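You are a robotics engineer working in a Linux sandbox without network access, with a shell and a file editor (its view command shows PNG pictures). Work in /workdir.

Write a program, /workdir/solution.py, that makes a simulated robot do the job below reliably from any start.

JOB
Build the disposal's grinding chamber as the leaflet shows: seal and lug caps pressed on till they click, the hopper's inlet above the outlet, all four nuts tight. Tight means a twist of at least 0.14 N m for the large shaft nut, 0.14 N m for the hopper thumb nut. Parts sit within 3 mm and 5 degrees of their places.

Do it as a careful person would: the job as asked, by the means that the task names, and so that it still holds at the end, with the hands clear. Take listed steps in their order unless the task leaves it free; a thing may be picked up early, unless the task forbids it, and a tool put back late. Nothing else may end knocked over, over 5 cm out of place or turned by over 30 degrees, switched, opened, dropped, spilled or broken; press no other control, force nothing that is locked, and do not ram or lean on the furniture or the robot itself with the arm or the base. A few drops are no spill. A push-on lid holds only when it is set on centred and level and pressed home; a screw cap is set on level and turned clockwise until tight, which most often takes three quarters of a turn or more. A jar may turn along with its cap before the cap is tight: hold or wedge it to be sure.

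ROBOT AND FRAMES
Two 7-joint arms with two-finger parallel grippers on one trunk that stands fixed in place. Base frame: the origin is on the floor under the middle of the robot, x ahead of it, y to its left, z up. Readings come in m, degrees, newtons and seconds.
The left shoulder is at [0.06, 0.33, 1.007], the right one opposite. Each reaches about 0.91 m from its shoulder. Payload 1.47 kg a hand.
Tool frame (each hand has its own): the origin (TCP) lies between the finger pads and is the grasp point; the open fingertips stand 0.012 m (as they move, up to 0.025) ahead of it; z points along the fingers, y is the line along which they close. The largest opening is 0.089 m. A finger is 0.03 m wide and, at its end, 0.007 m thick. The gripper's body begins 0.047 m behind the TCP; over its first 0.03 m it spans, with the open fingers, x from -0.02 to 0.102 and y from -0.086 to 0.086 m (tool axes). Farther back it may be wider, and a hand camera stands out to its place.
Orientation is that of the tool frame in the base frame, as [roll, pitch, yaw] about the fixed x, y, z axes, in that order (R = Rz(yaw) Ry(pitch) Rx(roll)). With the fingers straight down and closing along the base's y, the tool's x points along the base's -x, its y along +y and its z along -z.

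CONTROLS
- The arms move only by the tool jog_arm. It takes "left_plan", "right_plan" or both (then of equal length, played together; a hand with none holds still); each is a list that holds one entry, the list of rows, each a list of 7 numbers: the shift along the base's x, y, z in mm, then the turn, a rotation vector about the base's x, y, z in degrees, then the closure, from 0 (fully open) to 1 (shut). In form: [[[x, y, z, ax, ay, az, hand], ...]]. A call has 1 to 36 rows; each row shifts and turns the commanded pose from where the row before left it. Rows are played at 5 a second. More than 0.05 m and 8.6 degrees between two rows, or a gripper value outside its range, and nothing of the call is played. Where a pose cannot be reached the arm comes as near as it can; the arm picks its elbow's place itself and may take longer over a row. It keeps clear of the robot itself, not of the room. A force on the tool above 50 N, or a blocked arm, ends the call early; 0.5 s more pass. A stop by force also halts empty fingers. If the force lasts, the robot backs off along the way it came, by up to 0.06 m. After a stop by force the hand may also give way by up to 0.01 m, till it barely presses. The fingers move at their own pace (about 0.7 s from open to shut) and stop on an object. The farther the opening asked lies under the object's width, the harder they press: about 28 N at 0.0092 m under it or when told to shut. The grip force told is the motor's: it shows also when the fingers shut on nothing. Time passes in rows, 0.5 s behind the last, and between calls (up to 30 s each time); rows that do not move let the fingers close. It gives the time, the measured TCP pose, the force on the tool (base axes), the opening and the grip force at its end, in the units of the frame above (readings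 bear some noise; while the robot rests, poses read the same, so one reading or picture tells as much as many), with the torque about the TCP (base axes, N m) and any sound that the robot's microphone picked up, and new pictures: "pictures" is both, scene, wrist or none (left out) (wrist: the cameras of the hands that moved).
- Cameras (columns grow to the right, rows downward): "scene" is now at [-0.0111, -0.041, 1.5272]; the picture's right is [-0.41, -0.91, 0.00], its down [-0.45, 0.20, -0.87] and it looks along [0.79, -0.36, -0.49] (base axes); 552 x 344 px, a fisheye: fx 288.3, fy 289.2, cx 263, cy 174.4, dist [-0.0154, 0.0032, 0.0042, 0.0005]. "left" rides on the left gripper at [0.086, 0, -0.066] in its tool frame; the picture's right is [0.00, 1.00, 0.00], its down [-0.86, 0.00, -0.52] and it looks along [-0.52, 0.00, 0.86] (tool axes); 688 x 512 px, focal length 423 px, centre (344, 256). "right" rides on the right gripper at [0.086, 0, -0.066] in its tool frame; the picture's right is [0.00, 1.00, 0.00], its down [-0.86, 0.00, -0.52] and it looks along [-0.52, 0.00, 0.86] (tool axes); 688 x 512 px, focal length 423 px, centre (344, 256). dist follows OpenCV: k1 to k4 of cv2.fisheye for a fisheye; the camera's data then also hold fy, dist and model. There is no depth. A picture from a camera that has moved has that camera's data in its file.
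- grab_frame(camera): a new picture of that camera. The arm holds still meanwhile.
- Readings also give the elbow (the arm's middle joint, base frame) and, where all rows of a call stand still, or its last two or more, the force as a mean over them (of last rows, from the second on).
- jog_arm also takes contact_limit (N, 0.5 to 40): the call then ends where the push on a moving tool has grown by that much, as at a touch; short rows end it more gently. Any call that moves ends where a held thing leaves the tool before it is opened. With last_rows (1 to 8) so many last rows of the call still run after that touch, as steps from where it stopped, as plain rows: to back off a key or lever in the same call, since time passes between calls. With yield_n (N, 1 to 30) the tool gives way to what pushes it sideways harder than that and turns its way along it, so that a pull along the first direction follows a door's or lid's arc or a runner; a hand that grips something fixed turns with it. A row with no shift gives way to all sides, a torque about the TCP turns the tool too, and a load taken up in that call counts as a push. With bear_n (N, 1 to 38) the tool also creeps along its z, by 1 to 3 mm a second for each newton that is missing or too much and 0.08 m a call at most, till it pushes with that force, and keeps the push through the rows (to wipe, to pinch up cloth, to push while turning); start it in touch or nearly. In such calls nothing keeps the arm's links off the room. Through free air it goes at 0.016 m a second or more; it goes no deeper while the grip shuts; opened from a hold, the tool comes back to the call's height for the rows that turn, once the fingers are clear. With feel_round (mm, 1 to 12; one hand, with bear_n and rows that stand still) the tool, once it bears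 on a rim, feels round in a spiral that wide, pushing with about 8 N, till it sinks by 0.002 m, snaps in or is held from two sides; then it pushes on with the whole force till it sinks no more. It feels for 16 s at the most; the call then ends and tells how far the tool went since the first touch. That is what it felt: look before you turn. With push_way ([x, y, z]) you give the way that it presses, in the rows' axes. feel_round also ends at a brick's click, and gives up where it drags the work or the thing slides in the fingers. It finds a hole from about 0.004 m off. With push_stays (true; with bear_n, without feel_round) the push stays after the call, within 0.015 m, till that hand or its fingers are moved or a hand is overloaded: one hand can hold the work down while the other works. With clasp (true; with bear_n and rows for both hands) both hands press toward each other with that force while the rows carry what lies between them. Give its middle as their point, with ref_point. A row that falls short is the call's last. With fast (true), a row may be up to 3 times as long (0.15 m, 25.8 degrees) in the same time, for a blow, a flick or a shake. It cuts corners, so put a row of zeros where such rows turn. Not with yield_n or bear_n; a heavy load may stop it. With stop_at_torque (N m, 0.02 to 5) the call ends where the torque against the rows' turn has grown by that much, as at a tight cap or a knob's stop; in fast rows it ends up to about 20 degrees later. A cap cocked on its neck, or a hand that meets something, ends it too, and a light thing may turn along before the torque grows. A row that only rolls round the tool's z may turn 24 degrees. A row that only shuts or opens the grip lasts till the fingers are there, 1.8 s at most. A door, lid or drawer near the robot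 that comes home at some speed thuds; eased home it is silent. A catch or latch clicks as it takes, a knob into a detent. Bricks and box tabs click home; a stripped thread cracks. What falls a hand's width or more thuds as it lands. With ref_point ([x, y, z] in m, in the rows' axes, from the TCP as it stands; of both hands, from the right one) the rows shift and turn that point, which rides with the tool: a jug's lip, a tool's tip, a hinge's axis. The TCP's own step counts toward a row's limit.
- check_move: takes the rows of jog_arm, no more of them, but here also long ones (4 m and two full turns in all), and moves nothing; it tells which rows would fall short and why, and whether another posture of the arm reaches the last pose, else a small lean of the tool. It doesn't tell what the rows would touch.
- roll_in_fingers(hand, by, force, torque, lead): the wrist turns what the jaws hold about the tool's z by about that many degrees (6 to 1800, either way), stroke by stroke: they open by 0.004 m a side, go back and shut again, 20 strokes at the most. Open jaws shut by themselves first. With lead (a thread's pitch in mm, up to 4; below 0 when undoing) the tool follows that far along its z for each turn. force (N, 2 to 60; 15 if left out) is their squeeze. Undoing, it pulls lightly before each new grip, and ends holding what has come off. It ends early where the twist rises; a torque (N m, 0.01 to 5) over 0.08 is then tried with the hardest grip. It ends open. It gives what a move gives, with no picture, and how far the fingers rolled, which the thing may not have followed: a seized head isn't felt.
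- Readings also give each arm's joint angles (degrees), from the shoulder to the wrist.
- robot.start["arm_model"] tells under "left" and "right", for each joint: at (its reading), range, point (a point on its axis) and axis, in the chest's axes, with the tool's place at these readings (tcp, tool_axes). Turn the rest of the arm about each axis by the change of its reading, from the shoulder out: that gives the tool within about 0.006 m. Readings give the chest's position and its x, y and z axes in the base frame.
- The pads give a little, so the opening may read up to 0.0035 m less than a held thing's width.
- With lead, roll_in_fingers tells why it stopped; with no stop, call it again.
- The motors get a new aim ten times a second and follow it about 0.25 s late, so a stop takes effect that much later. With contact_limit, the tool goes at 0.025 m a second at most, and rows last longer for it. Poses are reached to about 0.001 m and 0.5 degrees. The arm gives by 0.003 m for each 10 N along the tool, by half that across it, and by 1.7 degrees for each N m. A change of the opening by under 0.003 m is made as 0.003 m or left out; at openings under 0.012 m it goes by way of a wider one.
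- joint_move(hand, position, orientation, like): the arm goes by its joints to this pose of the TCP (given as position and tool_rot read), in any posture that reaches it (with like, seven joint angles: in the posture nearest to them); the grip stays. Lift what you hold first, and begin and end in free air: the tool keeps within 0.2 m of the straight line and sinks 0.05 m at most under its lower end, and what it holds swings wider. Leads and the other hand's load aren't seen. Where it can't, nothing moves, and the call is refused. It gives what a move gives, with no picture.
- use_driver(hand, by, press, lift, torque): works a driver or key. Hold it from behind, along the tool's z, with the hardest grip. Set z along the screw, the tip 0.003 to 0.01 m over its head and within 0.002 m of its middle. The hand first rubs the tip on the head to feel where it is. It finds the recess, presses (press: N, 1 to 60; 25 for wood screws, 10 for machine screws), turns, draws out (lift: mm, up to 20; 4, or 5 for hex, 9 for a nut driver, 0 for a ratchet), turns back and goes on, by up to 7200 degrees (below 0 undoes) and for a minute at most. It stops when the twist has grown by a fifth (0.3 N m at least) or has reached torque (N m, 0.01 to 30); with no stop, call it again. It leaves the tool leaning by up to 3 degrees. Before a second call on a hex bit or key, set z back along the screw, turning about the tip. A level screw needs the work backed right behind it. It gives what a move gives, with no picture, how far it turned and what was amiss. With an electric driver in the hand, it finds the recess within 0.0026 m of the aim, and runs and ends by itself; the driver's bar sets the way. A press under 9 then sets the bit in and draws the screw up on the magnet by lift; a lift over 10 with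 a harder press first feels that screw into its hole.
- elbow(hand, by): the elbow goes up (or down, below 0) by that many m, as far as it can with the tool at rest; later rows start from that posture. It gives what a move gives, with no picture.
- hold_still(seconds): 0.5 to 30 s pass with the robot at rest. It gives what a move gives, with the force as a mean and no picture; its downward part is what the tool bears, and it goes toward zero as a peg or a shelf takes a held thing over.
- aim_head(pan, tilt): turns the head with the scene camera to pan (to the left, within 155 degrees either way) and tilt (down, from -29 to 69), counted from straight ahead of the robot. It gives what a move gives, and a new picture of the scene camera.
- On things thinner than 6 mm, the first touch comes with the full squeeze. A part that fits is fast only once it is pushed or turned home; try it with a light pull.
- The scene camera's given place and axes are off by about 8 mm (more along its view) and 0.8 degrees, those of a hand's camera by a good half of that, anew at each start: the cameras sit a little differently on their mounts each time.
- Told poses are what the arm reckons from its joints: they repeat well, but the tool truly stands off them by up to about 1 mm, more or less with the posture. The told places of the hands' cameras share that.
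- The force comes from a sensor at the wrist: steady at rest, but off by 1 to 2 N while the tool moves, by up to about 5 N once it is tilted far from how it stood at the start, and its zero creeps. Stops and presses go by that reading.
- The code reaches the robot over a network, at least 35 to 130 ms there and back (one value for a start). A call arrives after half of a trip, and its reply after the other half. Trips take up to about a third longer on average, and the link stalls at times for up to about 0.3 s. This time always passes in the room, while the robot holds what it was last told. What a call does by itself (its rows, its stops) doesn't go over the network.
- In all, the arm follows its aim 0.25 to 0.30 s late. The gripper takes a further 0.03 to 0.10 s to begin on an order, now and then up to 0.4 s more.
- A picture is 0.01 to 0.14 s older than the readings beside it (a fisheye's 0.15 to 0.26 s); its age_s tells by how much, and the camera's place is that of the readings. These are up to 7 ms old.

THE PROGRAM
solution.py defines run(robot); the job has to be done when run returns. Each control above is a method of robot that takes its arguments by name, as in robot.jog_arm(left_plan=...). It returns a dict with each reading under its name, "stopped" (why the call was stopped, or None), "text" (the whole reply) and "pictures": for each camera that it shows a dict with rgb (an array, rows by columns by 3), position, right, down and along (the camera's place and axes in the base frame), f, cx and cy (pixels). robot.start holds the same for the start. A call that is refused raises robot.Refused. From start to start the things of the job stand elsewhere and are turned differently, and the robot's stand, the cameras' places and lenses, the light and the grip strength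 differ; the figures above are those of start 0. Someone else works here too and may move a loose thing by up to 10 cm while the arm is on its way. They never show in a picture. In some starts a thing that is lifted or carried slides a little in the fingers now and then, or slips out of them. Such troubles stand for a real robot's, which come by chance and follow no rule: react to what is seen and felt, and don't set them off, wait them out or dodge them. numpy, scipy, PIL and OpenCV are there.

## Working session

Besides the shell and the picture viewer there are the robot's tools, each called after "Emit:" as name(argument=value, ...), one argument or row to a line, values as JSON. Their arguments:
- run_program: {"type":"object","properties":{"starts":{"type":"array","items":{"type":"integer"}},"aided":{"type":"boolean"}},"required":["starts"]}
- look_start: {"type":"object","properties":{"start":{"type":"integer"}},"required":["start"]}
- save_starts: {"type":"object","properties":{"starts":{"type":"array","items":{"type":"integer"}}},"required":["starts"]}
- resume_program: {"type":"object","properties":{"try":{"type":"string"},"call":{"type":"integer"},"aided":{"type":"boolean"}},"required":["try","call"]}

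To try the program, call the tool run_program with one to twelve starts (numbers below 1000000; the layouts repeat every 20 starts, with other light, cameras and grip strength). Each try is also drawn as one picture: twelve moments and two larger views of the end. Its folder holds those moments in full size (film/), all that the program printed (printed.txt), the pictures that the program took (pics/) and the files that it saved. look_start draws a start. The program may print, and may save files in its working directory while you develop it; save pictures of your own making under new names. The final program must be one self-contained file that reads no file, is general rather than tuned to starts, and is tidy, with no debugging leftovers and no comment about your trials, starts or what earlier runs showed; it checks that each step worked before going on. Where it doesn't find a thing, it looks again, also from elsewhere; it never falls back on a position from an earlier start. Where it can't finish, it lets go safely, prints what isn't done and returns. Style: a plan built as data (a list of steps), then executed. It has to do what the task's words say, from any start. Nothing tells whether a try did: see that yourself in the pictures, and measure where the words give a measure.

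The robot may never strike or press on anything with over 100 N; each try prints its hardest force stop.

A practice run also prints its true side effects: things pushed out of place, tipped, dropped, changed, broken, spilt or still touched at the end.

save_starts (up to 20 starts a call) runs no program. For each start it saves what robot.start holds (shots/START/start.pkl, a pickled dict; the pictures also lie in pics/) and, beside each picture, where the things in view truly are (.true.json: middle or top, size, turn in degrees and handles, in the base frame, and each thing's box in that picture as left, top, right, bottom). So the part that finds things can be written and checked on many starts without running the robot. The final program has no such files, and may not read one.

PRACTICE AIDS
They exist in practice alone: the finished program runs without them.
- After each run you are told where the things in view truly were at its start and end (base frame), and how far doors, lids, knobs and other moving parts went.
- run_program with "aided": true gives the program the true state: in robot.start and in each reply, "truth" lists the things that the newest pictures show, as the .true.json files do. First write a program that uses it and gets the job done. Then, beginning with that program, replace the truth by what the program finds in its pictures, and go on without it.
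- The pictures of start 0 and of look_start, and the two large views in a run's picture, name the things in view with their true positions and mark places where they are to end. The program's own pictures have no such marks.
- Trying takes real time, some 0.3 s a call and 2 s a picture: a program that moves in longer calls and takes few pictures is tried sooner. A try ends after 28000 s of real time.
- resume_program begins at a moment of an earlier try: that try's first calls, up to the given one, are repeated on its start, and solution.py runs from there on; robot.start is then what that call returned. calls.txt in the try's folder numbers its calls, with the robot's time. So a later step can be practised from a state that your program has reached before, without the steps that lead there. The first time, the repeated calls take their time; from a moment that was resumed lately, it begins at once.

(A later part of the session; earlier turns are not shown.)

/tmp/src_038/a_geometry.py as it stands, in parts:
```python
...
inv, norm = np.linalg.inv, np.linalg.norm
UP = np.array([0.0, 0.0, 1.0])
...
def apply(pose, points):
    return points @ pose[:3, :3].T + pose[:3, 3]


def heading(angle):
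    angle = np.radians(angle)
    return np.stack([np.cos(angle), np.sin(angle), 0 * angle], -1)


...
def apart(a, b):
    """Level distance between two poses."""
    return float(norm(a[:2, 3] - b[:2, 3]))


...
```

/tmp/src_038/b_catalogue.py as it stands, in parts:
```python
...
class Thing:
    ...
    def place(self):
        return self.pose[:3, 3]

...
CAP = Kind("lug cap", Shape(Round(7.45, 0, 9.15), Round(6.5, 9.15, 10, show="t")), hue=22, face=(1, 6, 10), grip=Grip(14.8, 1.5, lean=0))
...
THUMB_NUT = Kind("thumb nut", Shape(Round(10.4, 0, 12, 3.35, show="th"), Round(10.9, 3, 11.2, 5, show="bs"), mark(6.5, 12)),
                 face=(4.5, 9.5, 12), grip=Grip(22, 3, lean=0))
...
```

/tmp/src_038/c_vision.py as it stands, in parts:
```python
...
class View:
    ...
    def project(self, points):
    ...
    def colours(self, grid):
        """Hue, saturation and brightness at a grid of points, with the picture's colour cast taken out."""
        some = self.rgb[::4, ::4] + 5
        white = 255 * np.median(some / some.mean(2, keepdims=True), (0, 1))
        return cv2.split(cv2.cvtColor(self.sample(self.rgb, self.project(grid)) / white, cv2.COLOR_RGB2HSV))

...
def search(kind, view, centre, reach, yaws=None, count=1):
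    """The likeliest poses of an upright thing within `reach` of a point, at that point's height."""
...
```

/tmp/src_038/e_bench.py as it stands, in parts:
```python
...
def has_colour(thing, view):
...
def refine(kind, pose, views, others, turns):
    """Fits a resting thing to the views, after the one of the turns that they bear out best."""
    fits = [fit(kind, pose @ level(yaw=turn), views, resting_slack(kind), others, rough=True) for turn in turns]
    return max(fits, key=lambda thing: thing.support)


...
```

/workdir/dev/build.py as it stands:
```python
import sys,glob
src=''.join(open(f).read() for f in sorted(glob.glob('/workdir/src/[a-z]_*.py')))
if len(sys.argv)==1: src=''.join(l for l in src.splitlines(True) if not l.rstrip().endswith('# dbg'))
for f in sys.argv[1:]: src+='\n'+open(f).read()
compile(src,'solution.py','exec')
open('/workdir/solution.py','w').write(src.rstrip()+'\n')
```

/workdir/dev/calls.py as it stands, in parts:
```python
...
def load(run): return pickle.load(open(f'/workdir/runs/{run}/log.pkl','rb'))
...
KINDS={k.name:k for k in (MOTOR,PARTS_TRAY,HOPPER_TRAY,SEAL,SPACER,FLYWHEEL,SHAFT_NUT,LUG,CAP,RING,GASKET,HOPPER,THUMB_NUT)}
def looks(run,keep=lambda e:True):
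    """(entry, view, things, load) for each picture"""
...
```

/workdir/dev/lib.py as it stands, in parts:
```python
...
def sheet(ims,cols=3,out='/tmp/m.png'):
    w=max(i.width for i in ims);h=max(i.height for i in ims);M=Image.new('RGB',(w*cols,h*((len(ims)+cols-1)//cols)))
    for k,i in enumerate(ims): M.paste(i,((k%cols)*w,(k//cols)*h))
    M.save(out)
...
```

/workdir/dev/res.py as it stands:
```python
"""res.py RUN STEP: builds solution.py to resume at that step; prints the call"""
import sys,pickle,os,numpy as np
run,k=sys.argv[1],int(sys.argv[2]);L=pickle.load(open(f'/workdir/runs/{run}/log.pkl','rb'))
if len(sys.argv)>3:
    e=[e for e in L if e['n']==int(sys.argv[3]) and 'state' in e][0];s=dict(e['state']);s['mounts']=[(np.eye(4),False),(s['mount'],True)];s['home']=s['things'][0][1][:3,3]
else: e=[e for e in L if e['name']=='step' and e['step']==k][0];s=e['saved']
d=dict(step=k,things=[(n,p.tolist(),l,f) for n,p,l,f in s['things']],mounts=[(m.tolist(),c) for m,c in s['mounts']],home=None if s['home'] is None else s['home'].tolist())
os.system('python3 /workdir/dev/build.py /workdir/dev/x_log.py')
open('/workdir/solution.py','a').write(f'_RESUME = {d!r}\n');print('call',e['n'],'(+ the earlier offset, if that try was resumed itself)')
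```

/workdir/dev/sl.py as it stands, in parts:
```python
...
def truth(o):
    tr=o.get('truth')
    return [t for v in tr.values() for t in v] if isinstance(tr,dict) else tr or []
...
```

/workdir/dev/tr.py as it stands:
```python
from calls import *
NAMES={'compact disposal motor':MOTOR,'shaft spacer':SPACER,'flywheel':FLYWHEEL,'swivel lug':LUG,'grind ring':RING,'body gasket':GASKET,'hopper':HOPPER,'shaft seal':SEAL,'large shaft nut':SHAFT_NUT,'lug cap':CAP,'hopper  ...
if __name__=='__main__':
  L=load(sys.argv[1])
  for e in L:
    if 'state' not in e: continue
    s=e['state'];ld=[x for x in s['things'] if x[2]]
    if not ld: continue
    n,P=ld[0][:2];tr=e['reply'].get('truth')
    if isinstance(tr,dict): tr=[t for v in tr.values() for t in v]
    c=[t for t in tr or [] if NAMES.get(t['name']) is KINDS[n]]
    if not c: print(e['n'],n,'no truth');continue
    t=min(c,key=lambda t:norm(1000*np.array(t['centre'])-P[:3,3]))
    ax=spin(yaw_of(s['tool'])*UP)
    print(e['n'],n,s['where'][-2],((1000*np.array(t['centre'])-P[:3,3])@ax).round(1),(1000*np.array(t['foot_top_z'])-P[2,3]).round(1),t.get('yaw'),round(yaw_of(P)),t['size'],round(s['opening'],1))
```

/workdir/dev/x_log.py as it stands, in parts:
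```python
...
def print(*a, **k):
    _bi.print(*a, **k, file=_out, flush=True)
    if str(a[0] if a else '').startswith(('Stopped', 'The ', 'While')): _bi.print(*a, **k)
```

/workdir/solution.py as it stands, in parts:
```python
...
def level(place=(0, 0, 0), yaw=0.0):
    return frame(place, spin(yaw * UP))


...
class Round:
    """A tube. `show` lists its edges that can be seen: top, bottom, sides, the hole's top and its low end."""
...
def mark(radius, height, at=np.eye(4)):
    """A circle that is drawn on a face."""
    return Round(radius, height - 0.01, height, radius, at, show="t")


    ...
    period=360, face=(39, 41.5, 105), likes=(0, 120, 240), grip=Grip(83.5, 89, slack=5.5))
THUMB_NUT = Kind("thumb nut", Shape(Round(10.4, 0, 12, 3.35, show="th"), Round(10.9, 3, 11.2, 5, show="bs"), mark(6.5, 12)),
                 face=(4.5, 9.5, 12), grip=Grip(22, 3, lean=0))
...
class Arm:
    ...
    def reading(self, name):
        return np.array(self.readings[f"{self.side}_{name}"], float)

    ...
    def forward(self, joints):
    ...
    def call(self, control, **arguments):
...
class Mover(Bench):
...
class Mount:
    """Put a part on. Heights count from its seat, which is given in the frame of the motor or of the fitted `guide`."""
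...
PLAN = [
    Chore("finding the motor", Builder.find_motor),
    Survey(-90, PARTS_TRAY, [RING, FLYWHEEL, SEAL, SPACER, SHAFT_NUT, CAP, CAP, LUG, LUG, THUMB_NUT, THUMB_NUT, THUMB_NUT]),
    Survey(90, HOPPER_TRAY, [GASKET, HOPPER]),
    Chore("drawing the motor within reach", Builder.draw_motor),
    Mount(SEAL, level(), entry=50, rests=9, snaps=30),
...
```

```bash
cd /workdir/dev; grep -A40 "^#1[01]@" ../runs/038_start119/out.txt | grep -v "^Not done" | tail -42 | sed 's/\[ */[/g; s/  */ /g' | cut -c1-110 | tr '\n' ';'; echo; echo; awk '/^#1[678]@/{p=1} p' ../runs/038_start117/out.txt | grep -v "^Not done" | tail -40 | sed 's/\[ */[/g; s/  */ /g' | cut -c1-110 | tr '\n' ';'; python3 - <<'EOF'
from calls import *
for run in ('038_start119','038_start117'):
    L=load(run)
    print()
    print(run,[(e['n'],e['state']['where'][-2][:5]) for e in L if 'state' in e][-42:])
EOF
```

```text
#10@292 PICK lug cap right cost 1.9 lean 0 az -30 523.1; spot [-0.26 0.71 -0.01] -0.0 0.9; spot [0.17 -0.49 -0.04] 0.0 0.88; grip 14.9 27.7 [0.3 -0.2 0.4]; firm [0. 0. 0.] 0.0 0.81; firm [-0.3 0.2 -0. ] 0.1 0.9; firm [0.5 -0.2 -0. ] 0.1 0.81; track flywheel [-0.1 0.1 0.1] 0.0 0.91; down [0.6 0.9 -0.2] 2; press 0 True -0.1 2; track flywheel [0. -0.7 -0. ] -2.0 0.92; CONFIRM [0. -0. 0.] 0.0 0.89;#11@322 PICK lug cap right cost 2.0 lean 0 az -45 563.6; spot [-0.11 0.57 -0. ] -0.0 0.88;While fitting a lug cap: the lug cap is no longer where it was.;PICK lug cap right cost 1.8 lean 0 az -45 611.0; spot [0.04 0.3 0. ] -0.0 0.87;While fitting a lug cap: the lug cap is no longer where it was.;PICK lug cap right cost 1.8 lean 0 az -45 655.9; spot [-0.51 -0.4 0. ] 0.0 0.86; spot [5.39 -6.38 0. ] 0.0 0.47; grip 14.9 28.0 [0.3 -0.8 0.5]; firm [0. 0. 0.] 0.0 0.57; firm [3.9 0. -0.3] 16.2 0.51;While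 fitting a lug cap: the lug cap has slid in the fingers.;PICK lug cap right cost 1.8 lean 0 az -45 727.4; spot [-0.05 -0.08 0.01] -0.0 0.84;While fitting a lug cap: the lug cap is no longer where it was.;PICK lug cap right cost 1.8 lean 0 az -45 775.2; spot [-0.15 0.88 -0. ] -0.0 0.88;While fitting a lug cap: the lug cap is no longer where it was.;PICK lug cap right cost 1.8 lean 0 az -45 821.8; spot [-0.26 -0.64 0.01] -0.0 0.82;While fitting a lug cap: the lug cap is no longer where it was.;PICK lug cap right cost 1.8 lean 0 az -45 869.5; spot [0.06 -0.59 0.01] -0.0 0.86;While fitting a lug cap: the lug cap is no longer where it was.;PICK lug cap right cost 1.8 lean 0 az -45 915.2; spot [-0.28 -0.59 0.01] -0.0 0.86;While fitting a lug cap: the lug cap is no longer where it was.;Stopped while fitting a lug cap: it went wrong too often.;

 down [-0.7 -0.4 6.1] 0;..............[0.5 M-0.07 F1]{9 12 13 14 19 19 23 } stroke 48; track motor [0.1 -0.1 -0.6] -0.1 0.63; CONFIRM [-0.2 0.1 0.6] 0.0 0.86;#17@620 track motor [-0.2 -0.2 -0. ] 0.1 0.84;PICK thumb nut right cost 6.5 lean 0 az -15 1151.9; spot [0.19 0.07 0.28] 0.0 0.88; spot [-0.43 -0.47 0.04] 0.0 0.89; grip 20.7 27.9 [0.3 0.1 0.6]; firm [0. 0. 0.] 0.0 0.9; firm [-0.2 -0.1 -0. ] 0.1 0.82;While fitting a thumb nut: stopped in row 5 (right hand): the held thing left the tool; the commanded pose is ; track motor [-0.4 0.2 0.3] 0.0 0.85;PICK thumb nut right cost 6.3 lean 0 az -15 1228.8;While fitting a thumb nut: the thumb nut is no longer where it was.; track motor [-0.3 -0.1 0.3] -0.0 0.84;PICK thumb nut right cost 6.2 lean 0 az -15 1279.6; spot [2.08 -0.11 0.33] 0.0 0.48; spot [-0.98 -0.95 -0.17] 0.0 0.53; grip 20.7 27.3 [0.3 -0.5 0.7]; firm [0. 0. 0.] 0.0 0.44; firm [0.4 -0.5 -0. ] 0.0 0.49; firm [-0.2 -0.2 -0. ] 4.2 0.55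;While fitting a thumb nut: the thumb nut has slid in the fingers.; track motor [-0.6 -0.1 0.2] 0.0 0.85;PICK thumb nut right cost 6.1 lean 0 az -15 1374.5;While fitting a thumb nut: the thumb nut is no longer where it was.; track motor [-0.5 -0. 0.5] 0.0 0.85;PICK thumb nut right cost 6.2 lean 0 az -15 1426.7;While fitting a thumb nut: the thumb nut is no longer where it was.; track motor [-0.4 0. 0.5] 0.0 0.83;PICK thumb nut right cost 7.8 lean 0 az -90 1480.1;While fitting a thumb nut: the thumb nut is no longer where it was.; track motor [-0.3 0.4 0.5] 0.0 0.87;PICK thumb nut right cost 11.6 lean 0 az 0 1533.9;While fitting a thumb nut: the thumb nut is no longer where it was.; track motor [-0.3 0.1 0.1] 0.0 0.85;PICK thumb nut right cost 6.2 lean 0 az 30 1584.0;While fitting a thumb nut: the thumb nut is no longer where it was.;Stopped while fitting a thumb nut: it went wrong too often.;
038_start119 [(278, 'fetch'), (281, 'fetch'), (286, 'put_o'), (292, 'mount'), (297, 'fetch'), (301, 'fetch'), (307, 'fetch'), (310, 'fetch'), (315, 'put_o'), (322, 'mount'), (327, 'fetch'), (331, 'fetch'), (338, 'reloc'), (341, 'reloc'), (345, 'fetch'), (349, 'fetch'), (356, 'reloc'), (359, 'reloc'), (363, 'fetch'), (367, 'fetch'), (373, 'fetch'), (376, 'fetch'), (388, 'reloc'), (391, 'reloc'), (395, 'fetch'), (399, 'fetch'), (406, 'reloc'), (409, 'reloc'), (413, 'fetch'), (417, 'fetch'), (424, 'reloc'), (427, 'reloc'), (431, 'fetch'), (435, 'fetch'), (442, 'reloc'), (445, 'reloc'), (449, 'fetch'), (453, 'fetch'), (460, 'reloc'), (463, 'reloc'), (467, 'fetch'), (471, 'fetch')]

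038_start117 [(575, 'fetch'), (581, 'fetch'), (584, 'fetch'), (589, 'put_o'), (620, 'mount'), (626, 'put_o'), (631, 'fetch'), (635, 'fetch'), (641, 'fetch'), (644, 'fetch'), (651, 'reloc'), (654, 'reloc'), (659, 'put_o'), (664, 'fetch'), (670, 'reloc'), (673, 'reloc'), (678, 'put_o'), (683, 'fetch'), (687, 'fetch'), (693, 'fetch'), (696, 'fetch'), (701, 'put_o'), (712, 'reloc'), (715, 'reloc'), (720, 'put_o'), (725, 'fetch'), (731, 'reloc'), (734, 'reloc'), (739, 'put_o'), (744, 'fetch'), (750, 'reloc'), (753, 'reloc'), (758, 'put_o'), (763, 'fetch'), (769, 'reloc'), (772, 'reloc'), (777, 'put_o'), (782, 'fetch'), (788, 'reloc'), (791, 'reloc'), (796, 'put_o'), (801, 'fetch')]
```

```bash
cd /workdir/dev; cat > lk.py <<'EOF'
"""lk.py RUN KINDWORD n n n ... : crops round the loose parts of that kind"""
from calls import *
run,word,ns=sys.argv[1],sys.argv[2],list(map(int,sys.argv[3:]));ims=[]
for e,v,T,ld in looks(run,lambda e:e['n'] in ns):
    c=[t for t,x in zip(T,e['state']['things']) if word in t.kind.name and not x[3]]
    t=ld or min(c,key=lambda t:apart(t.pose,e['state']['tool']))
    uv=v.project(t.place+5*UP);h=40*423/norm(v.eye-t.place)
    im=Image.fromarray(((v.rgb/255.)**.7*255).astype(np.uint8)).crop((uv[0]-h,uv[1]-h,uv[0]+h,uv[1]+h)).resize((330,330),Image.LANCZOS)
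    d=ImageDraw.Draw(im);d.text((3,3),f"{e['n']} {t.place.round(1)}",fill=(255,255,0));d.ellipse((163,163,167,167),fill=(0,255,0));ims.append(im)
sheet(ims,4,'/tmp/m.png')
EOF
python3 lk.py 038_start119 cap 327 331 363 367; cp /tmp/m.png /tmp/m1.png; python3 lk.py 038_start117 thumb 631 654 664 683; python3 -c "
from PIL import Image
a,b=Image.open('/tmp/m1.png'),Image.open('/tmp/m.png');M=Image.new('RGB',(a.width,a.height+b.height));M.paste(a,(0,0));M.paste(b,(0,a.height));M.save('/tmp/m.png')"
```

```text
(no output)
```

View /tmp/m.png

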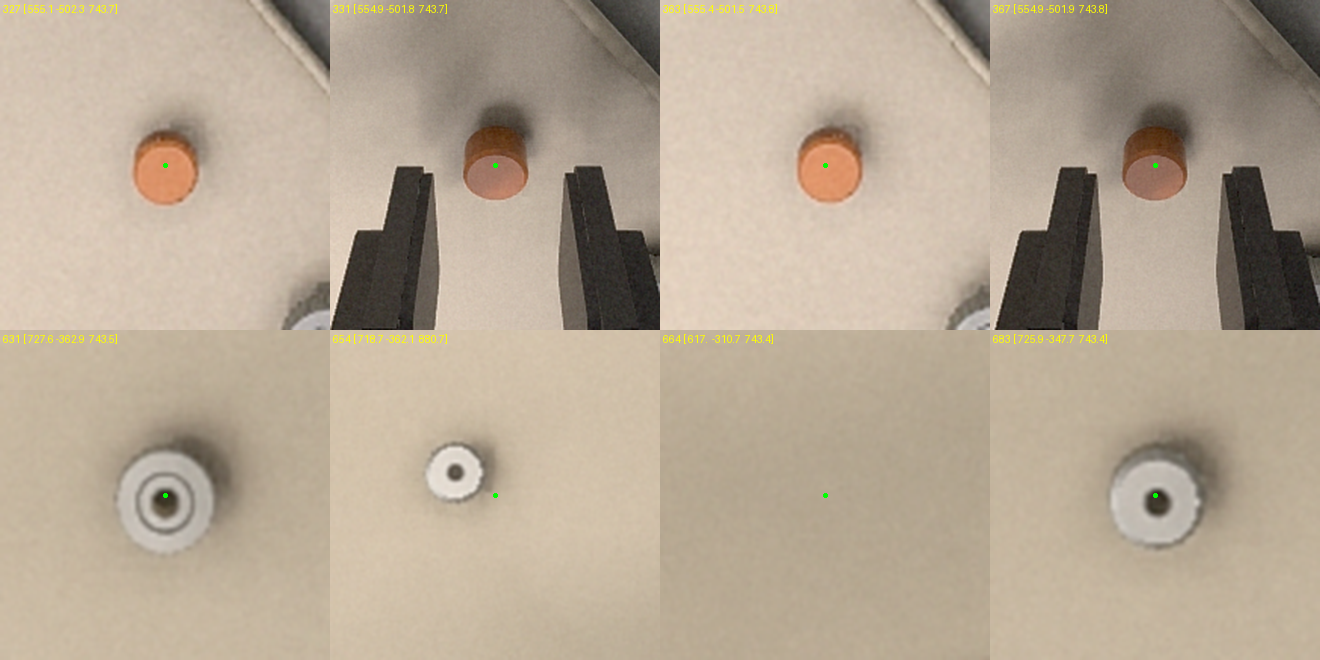

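```bash
cd /workdir/dev; cat > t10.py <<'EOF'
from sl import *
for r in sorted(glob.glob('/workdir/runs/*/log.pkl')):
  run=r.split('/')[-2]
  try: L=load(run)
  except Exception: continue
  held=None
  for i,e in enumerate(L):
    if 'state' in e:
        ld=[x for x in e['state']['things'] if x[2]]
        if ld and not held: held=(ld[0][0],e['reply']['clock'],e['state']['tool'][:3,3])
        if not ld: held=None
    if 'reply' in e and 'left the tool' in (e['reply'].get('stopped') or '') and held:
        h='left' if 'left hand' in e['reply']['stopped'] else 'right';p=1000*np.array(e['reply'][h+'_position'])
        T=[(t.get('tilt'),t['centre']) for k in L[i:i+12] if 'reply' in k for t in truth(k['reply']) if NAMES.get(t['name']) is KINDS[held[0]] and norm(1000*np.array(t['centre'][:2])-held[2][:2])<90]
        print(run,held[0],e['name'],'dt %.1f'%(e['reply']['clock']-held[1]),(p-held[2]).round(),T[-1:] ,[l for l in e['reply']['text'].splitlines() if 'heard' in l])
EOF
python3 t10.py | cut -c1-200; cat > t11.py <<'EOF'
from calls import *
for e,v,T,ld in looks('038_start119',lambda e:e['n'] in (331,367)):
    t=min([t for t in T if t.kind is CAP],key=lambda t:apart(t.pose,e['state']['tool']));oth=[o for o in T if o is not t]
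    for p in search(CAP,v,t.place,8,[0],14)+[t.pose]:
        f=refine(CAP,p,[v],oth,(0,));print(e['n'],(p[:3,3]-t.place),(f.place-t.place),round(f.score,2),has_colour(f,v))
    inner, outer, height = CAP.face
    face = np.linspace(inner, outer, 6)[:, None, None] * heading(np.arange(0, 360, 15.0)) + height * UP
    h,s,_=v.colours(apply(t.pose,face));print(np.percentile(h,[10,50,90]),np.percentile(s,[10,50,70,90]))
EOF
python3 t11.py
```

```text
331 [0.7 0.  0. ] [ 0.29 -0.38 -0.02] 0.92 False
331 [ 7.7 -8.4  0. ] [ 7.57 -8.57  0.02] 0.42 True
331 [-7.   5.6  0. ] [-5.98  5.59 -0.01] 0.32 False
331 [0. 0. 0.] [ 0.29 -0.38 -0.02] 0.92 False
[10.49 12.77 15.39] [0.33 0.37 0.39 0.43]
367 [0.7 0.7 0. ] [ 0.46 -0.07 -0.05] 0.93 False
367 [ 5.6 -7.   0. ] [ 5.41 -6.46  0.01] 0.47 True
367 [-7.   6.3  0. ] [-5.74  5.95 -0.01] 0.3 False
367 [0. 0. 0.] [ 0.46 -0.06 -0.06] 0.94 False
[ 9.75 13.   15.71] [0.33 0.36 0.38 0.43]Traceback (most recent call last):
  File "/workdir/dev/t10.py", line 10, in <module>
    if ld and not held: held=(ld[0][0],e['reply']['clock'],e['state']['tool'][:3,3])
                                       ~~~~~~~~~~^^^^^^^^^
KeyError: 'clock'
```

```bash
cd /workdir/dev; sed -i "s/e\['reply'\]\['clock'\],e\['state'\]/L[i-1]['reply']['clock'],e['state']/" t10.py; python3 t10.py | cut -c1-170; python3 - <<'EOF'
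import glob,re,collections,numpy as np
S=collections.defaultdict(list);V=collections.defaultdict(list)
for f in glob.glob('/workdir/runs/03[3-8]_*/out.txt'):
    k=None
    for l in open(f):
        if m:=re.search(r'PICK (.*?) (left|right)',l): k=m[1]
        if l.startswith('  spot'): S[k].append(float(l.split()[-1]))
        if 'SURVEY' in l:
            for a,b in re.findall(r'([a-z]+)(\d\.\d\d)',l): V[a].append(float(b))
for D in (S,V):
    for k,v in D.items(): print(k,len(v),np.sort(v)[:6],np.median(v))
EOF
```

```text
019_start1 body gasket jog_arm dt 1.5 [ 0.  0. 32.] [(0, [0.396, 0.306, 0.756])] []
020_start1 shaft seal jog_arm dt 1.6 [-0. -0. 31.] [(0, [0.289, -0.226, 0.748])] []
023_start14 flywheel jog_arm dt 1.7 [-0.  0. 39.] [(0, [0.761, -0.36, 0.754])] []
023_start5 flywheel jog_arm dt 1.8 [-0.  1. 39.] [(0, [0.793, -0.463, 0.754])] []
025_start53 flywheel jog_arm dt 1.9 [-0. -0. 39.] [(0, [0.822, -0.351, 0.754])] []
028_start40 swivel lug jog_arm dt 1.8 [-1. -0. 40.] [(0, [0.622, -0.395, 0.748])] []
028_start41 shaft seal jog_arm dt 26.8 [157. 202. 127.] [] []
028_start43 body gasket jog_arm dt 11.5 [ -58. -325.  158.] [] []
028_start45 body gasket jog_arm dt 4.4 [  0.  -1. 119.] [(0, [0.611, 0.178, 0.756])] []
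028_start45 body gasket joint_move dt 7.3 [ -36. -251.  206.] [] []
028_start53 thumb nut jog_arm dt 1.5 [ 0. -0. 42.] [(0, [0.719, -0.32, 0.75])] []
028_start57 swivel lug jog_arm dt 1.5 [ 0. -0. 40.] [(0, [0.668, -0.313, 0.748])] []
028_start57 body gasket joint_move dt 6.8 [ -43. -327.  207.] [] []
035_start60 body gasket jog_arm dt 5.4 [  0.   0. 154.] [(0, [0.594, 0.186, 0.756])] []
035_start64 shaft seal jog_arm dt 0.9 [-1. -0.  8.] [(0, [0.624, -0.266, 0.748])] []
038_start112 shaft seal jog_arm dt 2.4 [ 0. -0. 40.] [] []
038_start117 shaft nut jog_arm dt 4.2 [  0.  -0. 128.] [] []
038_start117 thumb nut jog_arm dt 4.5 [ -9.   0. 137.] [] []
grind ring 74 [0.68 0.73 0.74 0.76 0.76 0.76] 0.9
body gasket 80 [0.61 0.63 0.64 0.66 0.71 0.72] 0.89
shaft seal 52 [0.78 0.85 0.87 0.87 0.87 0.87] 0.945
shaft spacer 51 [0.7  0.73 0.75 0.77 0.77 0.77] 0.89
flywheel 52 [0.52 0.62 0.66 0.67 0.69 0.7 ] 0.86
shaft nut 53 [0.7  0.76 0.81 0.82 0.82 0.82] 0.89
swivel lug 101 [0.67 0.74 0.74 0.75 0.77 0.78] 0.88
lug cap 104 [0.47 0.64 0.73 0.76 0.77 0.78] 0.86
hopper 66 [0.73 0.73 0.73 0.74 0.76 0.76] 0.84
thumb nut 146 [0.48 0.53 0.68 0.71 0.73 0.73] 0.89
nut 304 [0.47 0.48 0.67 0.71 0.74 0.77] 0.92
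spacer 76 [0.83 0.89 0.91 0.91 0.91 0.92] 0.96
seal 76 [0.84 0.85 0.85 0.85 0.86 0.87] 0.96
flywheel 76 [0.75 0.77 0.77 0.77 0.77 0.78] 0.885
lug 152 [0.73 0.77 0.77 0.78 0.78 0.79] 0.89
ring 76 [0.75 0.76 0.78 0.79 0.81 0.81] 0.86
cap 152 [0.69 0.69 0.7  0.71 0.73 0.73] 0.82
gasket 76 [0.68 0.82 0.82 0.83 0.85 0.85] 0.93
hopper 76 [0.67 0.68 0.7  0.7  0.7  0.72] 0.83
```

```bash
cd /workdir/dev; grep -c "slipped out" ../runs/0[23]*/out.txt | grep -v ":0"; python3 res.py 038_start117 17 683; python3 - <<'EOF'
s=open('/workdir/solution.py').read()
s=s.replace('Round(10.9, 3, 11.2, 5, show="bs"), mark(6.5, 12))','Round(10.9, 0.8, 9, 5, show="bs"))')
s+='del PLAN[18:]\n'
open('/workdir/solution.py','w').write(s)
EOF
```

```text
../runs/028_start43/out.txt:1
call 683 (+ the earlier offset, if that try was resumed itself)
```

Emit:
resume_program(
  try="038_start117",
  call=683,
  aided=true,
)

```text
start 117: the program ran to its end; ended at 1743 s after 169 calls; force stops 0; side effects: none; picture: runs/039_start117/film.png
truly, at the start (base frame, m): compact disposal motor middle [0.683, -0.035, 0.825], turned 86.0 degrees; shaft spacer middle [0.61, -0.313, 0.749], turned -88.0 degrees; flywheel middle [0.832, -0.395, 0.754], turned -88.0 degrees; swivel lug middle [0.665, -0.258, 0.748], turned -88.0 degrees; swivel lug middle [0.668, -0.314, 0.748], turned -88.0 degrees; grind ring middle [0.822, -0.273, 0.762], turned -88.0 degrees; body gasket middle [0.684, 0.271, 0.756], turned -91.0 degrees; hopper middle [0.836, 0.215, 0.796], turned -91.0 degrees; shaft seal middle [0.607, -0.257, 0.748], turned -88.0 degrees; large shaft nut middle [0.612, -0.369, 0.75], turned -88.0 degrees; lug cap middle [0.67, -0.366, 0.749], turned -88.0 degrees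; lug cap middle [0.673, -0.422, 0.749], turned -88.0 degrees; hopper thumb nut middle [0.615, -0.425, 0.75], turned -88.0 degrees; hopper thumb nut middle [0.726, -0.308, 0.75], turned -88.0 degrees; hopper thumb nut middle [0.728, -0.364, 0.75], turned -88.0 degrees; hopper tray middle [0.773, 0.234, 0.746], turned -91.0 degrees
truly, at the end (base frame, m): compact disposal motor middle [0.611, -0.081, 0.825], turned 85.0 degrees; swivel lug middle [0.61, -0.108, 0.889], turned 85.0 degrees; grind ring middle [0.612, -0.081, 0.879], turned -93.0 degrees; body gasket middle [0.613, -0.08, 0.865], turned -111.0 degrees; hopper middle [0.604, -0.081, 0.922], turned 85.0 degrees
While fitting a thumb nut: the thumb nut has slid in the fingers.
While fitting a thumb nut: the thumb nut has slid in the fingers.
While fitting a thumb nut: the thumb nut is no longer where it was.
While fitting a thumb nut: the thumb nut is no longer where it was.
While fitting a thumb nut: the thumb nut is no longer where it was.
While fitting a thumb nut: the thumb nut is no longer where it was.
While fitting a thumb nut: stopped (right hand): the arm was blocked; the commanded pose is now the measured one.
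While fitting a thumb nut: stopped (right hand): the arm was blocked (forearm on something outside); the commanded pose is now the measured one.
Stopped while fitting a thumb nut: it went wrong too often.
```

```bash
cd /workdir/dev; grep -v "^Not done" ../runs/039_start117/out.txt | sed 's/\[ */[/g; s/  */ /g; s/While fitting a thumb nut/!/' | cut -c1-70 | tr '\n' ';'; echo; python3 - <<'EOF'
from sl import *
L=load('039_start117');last=None
for e in L:
    if 'reply' not in e: continue
    T=[t for t in truth(e['reply']) if NAMES.get(t['name']) is THUMB_NUT and t['centre'][2]<.87 and t['centre'][1]>-.41]
    r=T and {k:v for k,v in T[0].items() if k in('centre','tilt','upside_down','size','up')}
    if r and r!=last: print(e['n'],*r.values(),end='; ');last=r
print(T[:1] or truth(L[8]['reply'])[:1])
EOF
python3 calls.py 039_start117 135 169 | cut -c1-150 | tail -22
```

```text
#17@0 track motor [-0.3 0.4 0.1] 0.0 0.82;PICK thumb nut right cost 6.2 lean 0 az -15 1291.5; spot [0.04 -0.6 0.36] 0.0 0.72; spot [1.15 -0.52 -0.14] 0.0 0.64; grip 20.7 28.0 [0.3 -0.3 0.2]; firm [0. 0. 0.] 0.0 0.65; firm [1.4 -0.6 0.2] 7.5 0.64;!: the thumb nut has slid in the fingers.; track motor [-0.3 0.1 0.3] 0.1 0.81;PICK thumb nut right cost 6.3 lean 0 az -15 1387.1; spot [1.06 0.83 0.33] 0.0 0.54; spot [1.3 -1.25 -0.15] 0.0 0.66; grip 21.2 28.0 [0.4 -0.4 0.3]; firm [0. 0. 0.] 0.0 0.65; firm [1.3 -0.4 0.2] 8.2 0.73;!: the thumb nut has slid in the fingers.; track motor [-0. -0. 0.3] 0.1 0.84;PICK thumb nut right cost 7.7 lean 0 az 45 1482.0;!: the thumb nut is no longer where it was.; track motor [-0.2 0.2 0.2] -0.0 0.85;PICK thumb nut right cost 6.1 lean 0 az -15 1537.1;!: the thumb nut is no longer where it was.; track motor [-0.3 0.4 0.4] 0.0 0.84;PICK thumb nut right cost 6.2 lean 0 az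 15 1589.5;!: the thumb nut is no longer where it was.; track motor [-0.5 0.1 0.3] 0.0 0.83;PICK thumb nut right cost 6.3 lean 0 az 30 1642.2;!: the thumb nut is no longer where it was.;!: stopped (right hand): the arm was blocked; the commanded pose is no;PICK thumb nut right cost 21.9 lean 15 az -90 1730.2;!: stopped (right hand): the arm was blocked (forearm on something out;Stopped while fitting a thumb nut: it went wrong too often.;
0 [0.726, -0.349, 0.75] [0.022, 0.021, 0.012] 180; 18 [0.726, -0.348, 0.75] [0.022, 0.021, 0.012] 180; 19 [0.727, -0.348, 0.75] [0.022, 0.021, 0.012] 180; 22 [0.726, -0.348, 0.79] [0.022, 0.021, 0.012] 180; 29 [0.728, -0.349, 0.791] [0.022, 0.021, 0.012] 179; 30 [0.728, -0.35, 0.75] [0.022, 0.021, 0.012] 179; 31 [0.728, -0.35, 0.75] [0.022, 0.021, 0.012] 180; 56 [0.728, -0.349, 0.75] [0.022, 0.021, 0.012] 180; 60 [0.728, -0.35, 0.79] [0.022, 0.021, 0.012] 180; 67 [0.729, -0.351, 0.791] [0.022, 0.021, 0.012] 180; 68 [0.73, -0.352, 0.75] [0.022, 0.021, 0.012] 180; [{'name': 'compact disposal motor', 'centre': [0.611, -0.081, 0.825], 'size': [0.2, 0.203, 0.171], 'yaw': 85.0, 'tilt': 0, 'foot_top_z': [0.74, 0.911]}]
135 1638 joint r    -> [ 650.9 -164.6 1042.5] az-30 w40.5 F [-0.1 -0.3 -0.4] M-0.03 
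136 1640 jog_a r 1 [0. 0. 0. 0. 0. 0.]  -> [ 650.2 -164.3 1042.5] az-30 w32.4 F [-0.2 -0.2  0.3] M-0.02 
137 1641 jog_a r 5 [   0.2    0.3 -100.2    0.1   -0.1    0. ]  -> [ 650.  -163.3  942.5] az-30 w32.4 F [ 0.  -0.1  0.1] M-0.04 
140 1645 jog_a r 5 [  0.    0.  100.7   0.    0.    0. ]  -> [ 650.5 -163.1 1043.1] az-30 w32.4 F [-0.3 -0.1  0.1] M-0.01 
141 1648 joint r    -> [ 300.1 -138.1 1042.4] az30 w32.4 F [ 0.  -0.5  0.5] M-0.03 
142 1648 jog_a r 1 [0. 0. 0. 0. 0. 0.]  -> [ 300.5 -137.9 1042.7] az30 w32.4 F [-0.2 -0.3  0. ] M-0.04 
146 1652 jog_a r 1 [0. 0. 0. 0. 0. 0.]  -> [ 300.5 -137.9 1042.7] az30 w40.5 F [ 0.  -0.5  0.2] M-0.03 
147 1653 jog_a r 1 [0. 0. 0. 0. 0. 0.] {'contact_limit': 9} -> [ 300.5 -137.9 1042.7] az30 w40.5 F [-0.2 -0.5  0.3] M-0.04 
148 1655 joint r    -> [ 567.5 -100.1 1095.1] az24 w40.5 F [ 0.  -1.2  0.7] M0.03 
151 1689 joint r    -> [ 264.1 -167.1 1053.6] az38 w40.5 F [ 0.6 -1.2  0.8] M0.07 
154 1694 joint r    -> [ 442.7 -162.1 1178.5] az4 w40.5 F [ 0.8 -0.4  0.4] M0.03 stopped (right hand): the arm was blocked; the commanded pose is now 
156 1696 jog_a r 1 [0. 0. 0. 0. 0. 0.]  -> [ 442.6 -162.  1178.5] az4 w48.3 F [ 1.  -0.3  0.5] M0.04 
157 1696 jog_a r 1 [0. 0. 0. 0. 0. 0.] {'contact_limit': 9} -> [ 442.6 -162.  1178.5] az4 w48.3 F [ 0.8 -0.4  0.2] M0.03 
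158 1698 joint r    -> [ 568.6 -100.5 1093.7] az24 w48.3 F [ 0.5 -0.8  0.7] M0.03 
161 1729 joint r    -> [ 282.9 -269.7 1056.4] az15 w48.3 F [-0.1 -1.   0.9] M0.01 
164 1736 joint r    -> [ 162.8 -186.2 1043. ] az-68 w48.3 F [-0.3 -0.3  0.4] M-0.02 stopped (right hand): the arm was blocked (forearm on something ou
166 1738 jog_a r 1 [0. 0. 0. 0. 0. 0.]  -> [ 163.  -186.4 1043.1] az-68 w56.4 F [-0.2 -0.6  0.5] M-0.02 
167 1738 jog_a r 1 [0. 0. 0. 0. 0. 0.] {'contact_limit': 9} -> [ 163.  -186.4 1043.1] az-68 w56.4 F [-0.3 -0.7  0.4] M-0.02 
168 1739 joint l    -> [ 299.4  410.2 1069.6] az0 w88.8 F [ 0.7 -0.4  0.2] M0.01 
169 1743 joint r    -> [ 300.4 -340.2 1069.5] az-0 w56.4 F [-0.1  0.   0.2] M-0.03 
```

```bash
cd /workdir/dev; python3 lk.py 039_start117 thumb 15 21 24 ; python3 res.py 038_start117 17 683; cat >> /workdir/solution.py <<'EOF'
del PLAN[18:]
Mount.attempts = 1
def _spot(b, part, view, reach):
    part.pose = level((726.3, -348.3, part.place[2]))
Mover.spot = _spot
Mover.gauge = lambda *a: None
EOF
python3 -c "
from calls import *
print([e['n'] for e in load('039_start117') if 'state' in e][:8])"
```

```text
call 683 (+ the earlier offset, if that try was resumed itself)
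[6, 11, 15, 21, 24, 36, 39, 44]
```

Emit:
resume_program(
  try="038_start117",
  call=683,
  aided=true,
)

```text
start 117: the program ran to its end; ended at 1358 s after 47 calls; force stops 0; side effects: none; picture: runs/040_start117/film.png
truly, at the start (base frame, m): compact disposal motor middle [0.683, -0.035, 0.825], turned 86.0 degrees; shaft spacer middle [0.61, -0.313, 0.749], turned -88.0 degrees; flywheel middle [0.832, -0.395, 0.754], turned -88.0 degrees; swivel lug middle [0.665, -0.258, 0.748], turned -88.0 degrees; swivel lug middle [0.668, -0.314, 0.748], turned -88.0 degrees; grind ring middle [0.822, -0.273, 0.762], turned -88.0 degrees; body gasket middle [0.684, 0.271, 0.756], turned -91.0 degrees; hopper middle [0.836, 0.215, 0.796], turned -91.0 degrees; shaft seal middle [0.607, -0.257, 0.748], turned -88.0 degrees; large shaft nut middle [0.612, -0.369, 0.75], turned -88.0 degrees; lug cap middle [0.67, -0.366, 0.749], turned -88.0 degrees; lug cap middle [0.673, -0.422, 0.749], turned -88.0 degrees; hopper thumb nut middle [0.615, -0.425, 0.75], turned -88.0 degrees; hopper thumb nut middle [0.726, -0.308, 0.75], turned -88.0 degrees; hopper thumb nut middle [0.728, -0.364, 0.75], turned -88.0 degrees; hopper tray middle [0.773, 0.234, 0.746], turned -91.0 degrees
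truly, at the end (base frame, m): compact disposal motor middle [0.611, -0.081, 0.825], turned 85.0 degrees; body gasket middle [0.613, -0.08, 0.865], turned -111.0 degrees; hopper middle [0.604, -0.081, 0.922], turned 85.0 degrees; hopper thumb nut middle [0.615, -0.425, 0.75], turned -88.0 degrees; hopper thumb nut middle [0.52, -0.073, 0.88], turned 97.0 degrees; hopper thumb nut middle [0.727, -0.348, 0.75], turned 47.0 degrees; flywheel tray middle [0.729, -0.335, 0.745], turned -88.0 degrees
While fitting a thumb nut: it does not go on.
Stopped while fitting a thumb nut: it went wrong too often.
The hands are not clear: stopped (right hand): the arm was blocked; the commanded pose is now the measured one.
```

```bash
cd /workdir/dev; grep -v "^Not done" ../runs/040_start117/out.txt | sed 's/\[ */[/g; s/  */ /g' | cut -c1-90 | tr '\n' ';'; echo; python3 calls.py 040_start117 20 47 | cut -c1-170; python3 lk.py 039_start117 thumb 15 21 24
```

```text
#17@0 track motor [-0.4 0.3 -0. ] 0.0 0.83;PICK thumb nut right cost 6.2 lean 0 az -15 1291.5; grip 20.7 28.0 [-0.1 0.3 1.1]; down [0.3 -0.1 -0.1] 4; down [-0.2 -0.5 0. ] 1;While fitting a thumb nut: it does not go on.;Stopped while fitting a thumb nut: it went wrong too often.;The hands are not clear: stopped (right hand): the arm was blocked; the commanded pose is ;
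22 1311 jog_a r 4 [ 0.  0. 40.  0.  0.  0.]  -> [ 725.9 -348.2  810.6] az-15 w20.7 F [ 0.2  0.  -0.2] M-0.03 
25 1315 jog_a r 11 [-20.    0.5 235.6   0.    0.    0. ]  -> [ 706.  -348.2 1046.1] az-15 w20.7 F [ 0.6 -0.5 -0.2] M-0.03 
26 1316 joint r    -> [ 649.3 -164.1 1046.1] az-30 w20.7 F [ 0.5 -0.6  0.5] M-0.03 
27 1318 jog_a r 6 [   0.6    0.1 -123.9    0.1    0.2    0. ]  -> [ 650.6 -164.2  921.6] az-30 w20.7 F [ 0.6 -0.4  0.1] M-0.03 
30 1320 jog_a r 2 [-0.5  0.4 -4.6  0.1 -0.1 -0.1]  -> [ 649.8 -163.1  916.8] az-30 w20.7 F [ 0.2 -0.5  0.4] M-0.02 
31 1323 jog_a r 11 [  0.1  -0.9 -18.6   0.1  -0.1  -0.1] {'contact_limit': 4.0} -> [ 650.1 -164.4  901.1] az-30 w20.7 F [-0.4  0.1  3.9] M-0.02 
32 1325 jog_a r 8 [ 0.   0.  21.1  0.   0.   0. ] {'contact_limit': 9} -> [ 649.7 -164.7  919.8] az-30 w20.7 F [ 0.2 -0.6  0.1] M-0.04 
35 1327 jog_a r 1 [ 0.4  0.6 -2.3 -0.4 -0.  -0.1]  -> [ 650.9 -164.5  917.3] az-31 w20.7 F [ 0.  -0.2 -0.1] M-0.02 
36 1330 jog_a r 11 [ -1.    0.5 -19.1   0.1   0.    0.4] {'contact_limit': 4.0} -> [ 649.6 -164.5  901.2] az-30 w20.7 F [ 0.8 -0.6  0.9] M-0.02 stopped in row 11 (right h
37 1332 jog_a r 7 [ 0.  0. 21.  0.  0.  0.] {'contact_limit': 9} -> [ 649.2 -163.9  921.8] az-30 w20.7 F [-0.2 -0.1  0.2] M-0.03 
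39 1340 jog_a r 31 [  0.    0.  123.6   0.    0.    0. ] {'contact_limit': 9} -> [ 649.1 -164.2 1045.7] az-30 w20.7 F [ 0.1 -0.1 -0.1] M-0.04 
40 1342 joint r    -> [ 706.7 -348.8 1046.5] az-25 w20.7 F [ 0.6 -0.4  0.7] M-0.02 
41 1344 jog_a r 11 [  19.6    0.5 -235.3   -0.     0.     0.2]  -> [ 725.9 -348.3  810.5] az-25 w20.7 F [ 0.2 -0.2  0. ] M-0.02 
42 1350 jog_a r 22 [  0.4   0.  -42.3  -0.   -0.1  -0.2] {'contact_limit': 4.0} -> [ 726.2 -347.8  773. ] az-25 w20.7 F [ 0.5 -0.4  0.7] M-0.03 stopped in row 22 (right h
43 1350 jog_a r 1 [0. 0. 0. 0. 0. 0.]  -> [ 726.2 -347.8  772.9] az-25 w29.9 F [ 0.1 -0.3  0.6] M-0.03 
44 1352 jog_a r 6 [ 0.  0. 30.  0.  0.  0.]  -> [ 726.5 -347.7  803.2] az-25 w30.4 F [ 0.2 -0.2  0.3] M-0.04 
45 1353 joint l    -> [ 299.7  409.9 1069.1] az0 w88.8 F [ 0.5 -0.1  0.1] M0.01 
46 1356 jog_a r 11 [-10.    0.3 240.3   0.    0.    0. ]  -> [ 716.4 -347.6 1042.2] az-25 w29.9 F [ 0.2 -0.3 -0.1] M-0.03 
47 1358 joint r    -> [ 628.7 -401.9 1125.5] az-22 w30.4 F [ 0.7 -0.3  0.7] M0.00 stopped (right hand): the arm was blocked; the commanded pose is now the measured one
```

View /tmp/m.png

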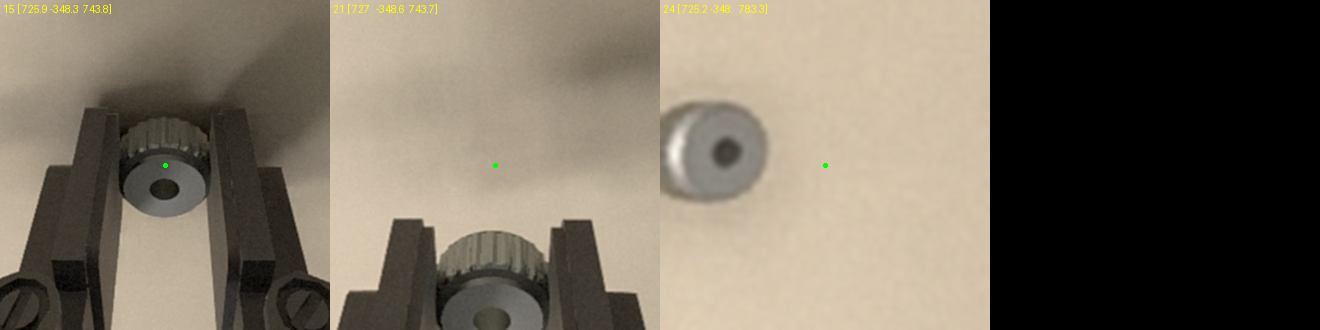

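```bash
cd /workdir/dev; python3 - <<'EOF'
from calls import *
for run,ns in (('040_start117',(46,47)),('039_start117',(151,154,161,164))):
  for e in load(run):
    if e['n'] in ns and 'reply' in e:
        o=e['reply'];print(run,e['n'],np.round(e['args'].get('position',0),3),np.round(e['args'].get('like',0)),'->',o['right_joint angles'],o['right_elbow'],(o['stopped'] or '')[20:75])
import collections
c=collections.Counter()
for r in sorted(glob.glob('/workdir/runs/03*/log.pkl')):
    for e in load(r.split('/')[-2]):
        if 'blocked' in (e.get('reply',{}).get('stopped') or ''): c[r.split('/')[-2]]+=1
print(c)
print(load('040_start117')[0]['reply']['arm_model']['right']['range'])
EOF
cat /workdir/runs/040_start117/printed.txt | tail -3; ls /workdir/runs/040_start117/film
```

```text
040_start117 46 0 0 -> [7.6, 50.2, -28.9, 32.9, 22.2, 100.0, 17.0] [0.3162, -0.3221, 1.1589] 
040_start117 47 [ 0.3  -0.34  1.07] [-36. -52.  20. 137.  16.  92. -23.] -> [-1.6, 24.4, -18.3, 60.4, 21.8, 98.1, 6.8] [0.2261, -0.3512, 1.253] : the arm was blocked; the commanded pose is now the me
039_start117 151 [ 0.26 -0.17  1.05] [  1. -75.  20. 156.  32.  76. -31.] -> [-0.7, -75.0, 20.5, 155.5, 32.9, 76.6, -31.2] [-0.2098, -0.3081, 1.1299] 
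039_start117 154 [ 0.65 -0.16  1.04] [ 37.  33. -35.  64.  18.  88.  37.] -> [13.7, -18.6, -3.9, 107.2, 25.7, 83.4, 3.6] [0.0181, -0.3439, 1.3008] : the arm was blocked; the commanded pose is now the me
039_start117 161 [ 0.28 -0.27  1.06] [-27. -72.  20. 150.  27.  88. -32.] -> [-25.1, -71.6, 19.3, 150.3, 26.3, 86.7, -30.2] [-0.17, -0.2031, 1.146] 
039_start117 164 [ 0.13 -0.18  1.04] [ 37. -56.  20. 142.   6. 103. 138.] -> [23.5, -59.3, 20.4, 143.8, 10.7, 100.0, 103.2] [-0.1549, -0.4039, 1.1991] : the arm was blocked (forearm on something outside); t
Counter({'039_start117': 2})
[[-175.0, 175.0], [-116.0, 118.0], [-175.0, 175.0], [-3.0, 181.0], [-175.0, 175.0], [-95.0, 178.0], [-175.0, 175.0]]
While fitting a thumb nut: it does not go on.
Stopped while fitting a thumb nut: it went wrong too often.
The hands are not clear: stopped (right hand): the arm was blocked; the commanded pose is now the measured one.
00_1285s.png
01_1285s.png
02_1285s.png
03_1353s.png
04_1353s.png
05_1353s.png
06_1353s.png
07_1353s.png
08_1353s.png
09_1358s.png
10_1358s.png
11_1358s.png
```

```bash
cd /workdir/dev; python3 - <<'EOF'
from calls import *
print(load('040_start117')[-1]['reply']['text'][:400])
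E=[]
for r in sorted(glob.glob('/workdir/runs/03[58]*/log.pkl')):
    run=r.split('/')[-2]
    if int(run.split('start')[1])%20==6: continue
    L=[e for e in load(run) if 'reply' in e and 'right_elbow' in e['reply']]
    for a,b in zip(L,L[1:]):
        if b['name']=='joint_move' and b['args']['hand']=='right':
            d=np.array(b['args']['like'])-a['reply']['right_joint angles'];E.append((abs(d[:6]).max(),b['reply']['clock']-a['reply']['clock'],*d.round(),*a['reply']['right_elbow'],*b['reply']['right_elbow']))
E=np.array(E);print(len(E));print(E[np.argsort(-E[:,0])[:8]])
P=np.r_[E[:,-6:-3],E[:,-3:]];print(P[np.argsort(P[:,1])[:6]])
ims=[Image.open(f'/workdir/runs/040_start117/film/{f}') for f in ('03_1353s.png','11_1358s.png')];sheet(ims,2)
EOF
```

```text
clock: 1357.5
left_position: [0.3002, 0.4095, 1.069]
left_tool_rot: [179.9, -0.1, 0.1]
left_force: [0.7, -0.1, -0.1]
left_moment: [-0.01, 0.11, 0.02]
left_opening: 0.0888
left_finger_force: 0.0
left_joint angles: [-17.4, -44.7, -0.7, 137.0, -0.3, 87.6, -17.8]
left_elbow: [-0.101, 0.2801, 1.252]
right_position: [0.6287, -0.4019, 1.1255]
right_tool_rot: [-166.1, 3.2, -22.2]
right_force: [0.7, -0.3, 
1117
[[ 154.98    3.7   -35.    -38.     42.     48.   -155.    -83.     54.      0.16   -0.29    1.28   -0.03   -0.32    1.29]
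 [ 141.73    3.6    58.     24.    -59.    -39.    142.     56.   -137.      0.09   -0.31    1.3     0.18   -0.25    1.27]
 [ 134.06    3.5   -10.     20.      2.    -31.   -134.     58.    139.      0.08   -0.34    1.3     0.15   -0.28    1.29]
 [ 131.46    3.9   131.     32.    -96.    -10.    -23.    -27.   -161.      0.12   -0.22    1.28    0.14   -0.29    1.29]
 [ 124.11    4.2   -55.    -70.     51.    117.    -80.   -124.    121.      0.27   -0.19    1.17    0.     -0.3     1.3 ]
 [ 124.06    3.4   -41.    -73.     46.    124.    -48.   -118.    103.      0.27   -0.2     1.17   -0.02   -0.31    1.29]
 [ 116.2     4.1   116.     66.    -76.    -32.    -18.    -46.   -163.     -0.01   -0.14    1.23    0.16   -0.25    1.28]
 [ 113.55    3.2   114.     72.    -54.    -65.      1.     -1.    -46.     -0.05   -0.19    1.25    0.16   -0.2     1.26]]
[[-0.03 -0.45  1.27]
 [-0.02 -0.4   1.28]
 [-0.01 -0.39  1.29]
 [-0.04 -0.37  1.28]
 [-0.04 -0.37  1.29]
 [-0.04 -0.37  1.29]]
```

View /tmp/m.png

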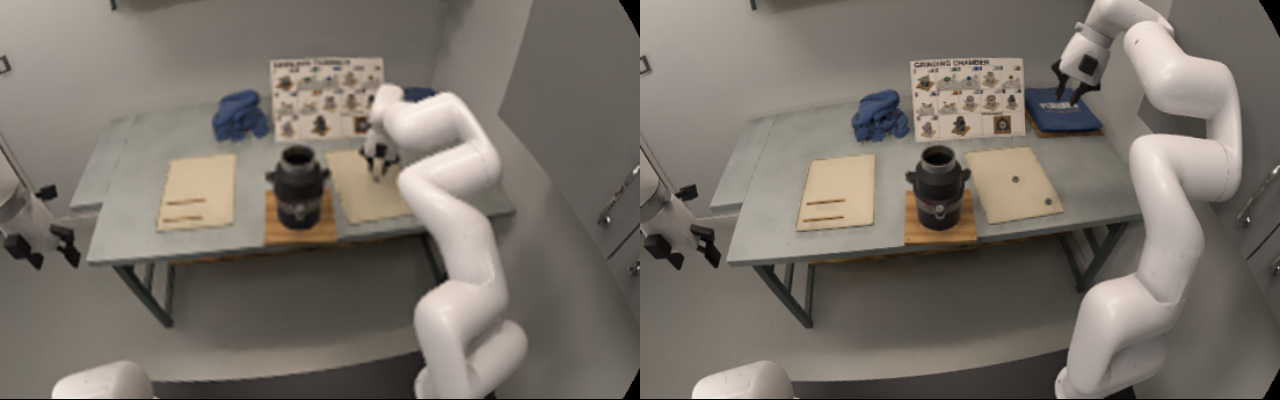

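```bash
cd /workdir/dev; head -3 ../runs/040_start117/calls.txt; tail -2 ../runs/040_start117/calls.txt; python3 build.py; cat >> /workdir/solution.py <<'EOF'
def run(robot):
    arm = Arm(robot, "right")
    q0 = arm.reading("joint angles"); q1 = np.array([-36, -52, 20, 137, 16, 92, -23.])
    for share in (0.1, 0.17, 0.22, 0.26, 0.3, 0.36, 0.45, 0.55):
        q = q0 + share * (q1 - q0)
        R, p, _, _ = arm.forward(q[None])
        s = arm.call("joint_move", hand="right", position=(p[0] / 1000).tolist(), orientation=Rotation.from_matrix(R[0]).as_euler("xyz", degrees=True).tolist(), like=q.tolist())
        print(share, arm.reading("joint angles"), arm.reading("elbow"), arm.reading("position"), s)
        if s: break
EOF
```

```text
1 3.5 s joint_move
2 7.5 s joint_move
3 8.5 s hold_still
729 1355.9 s jog_arm
730 1357.5 s joint_move
```

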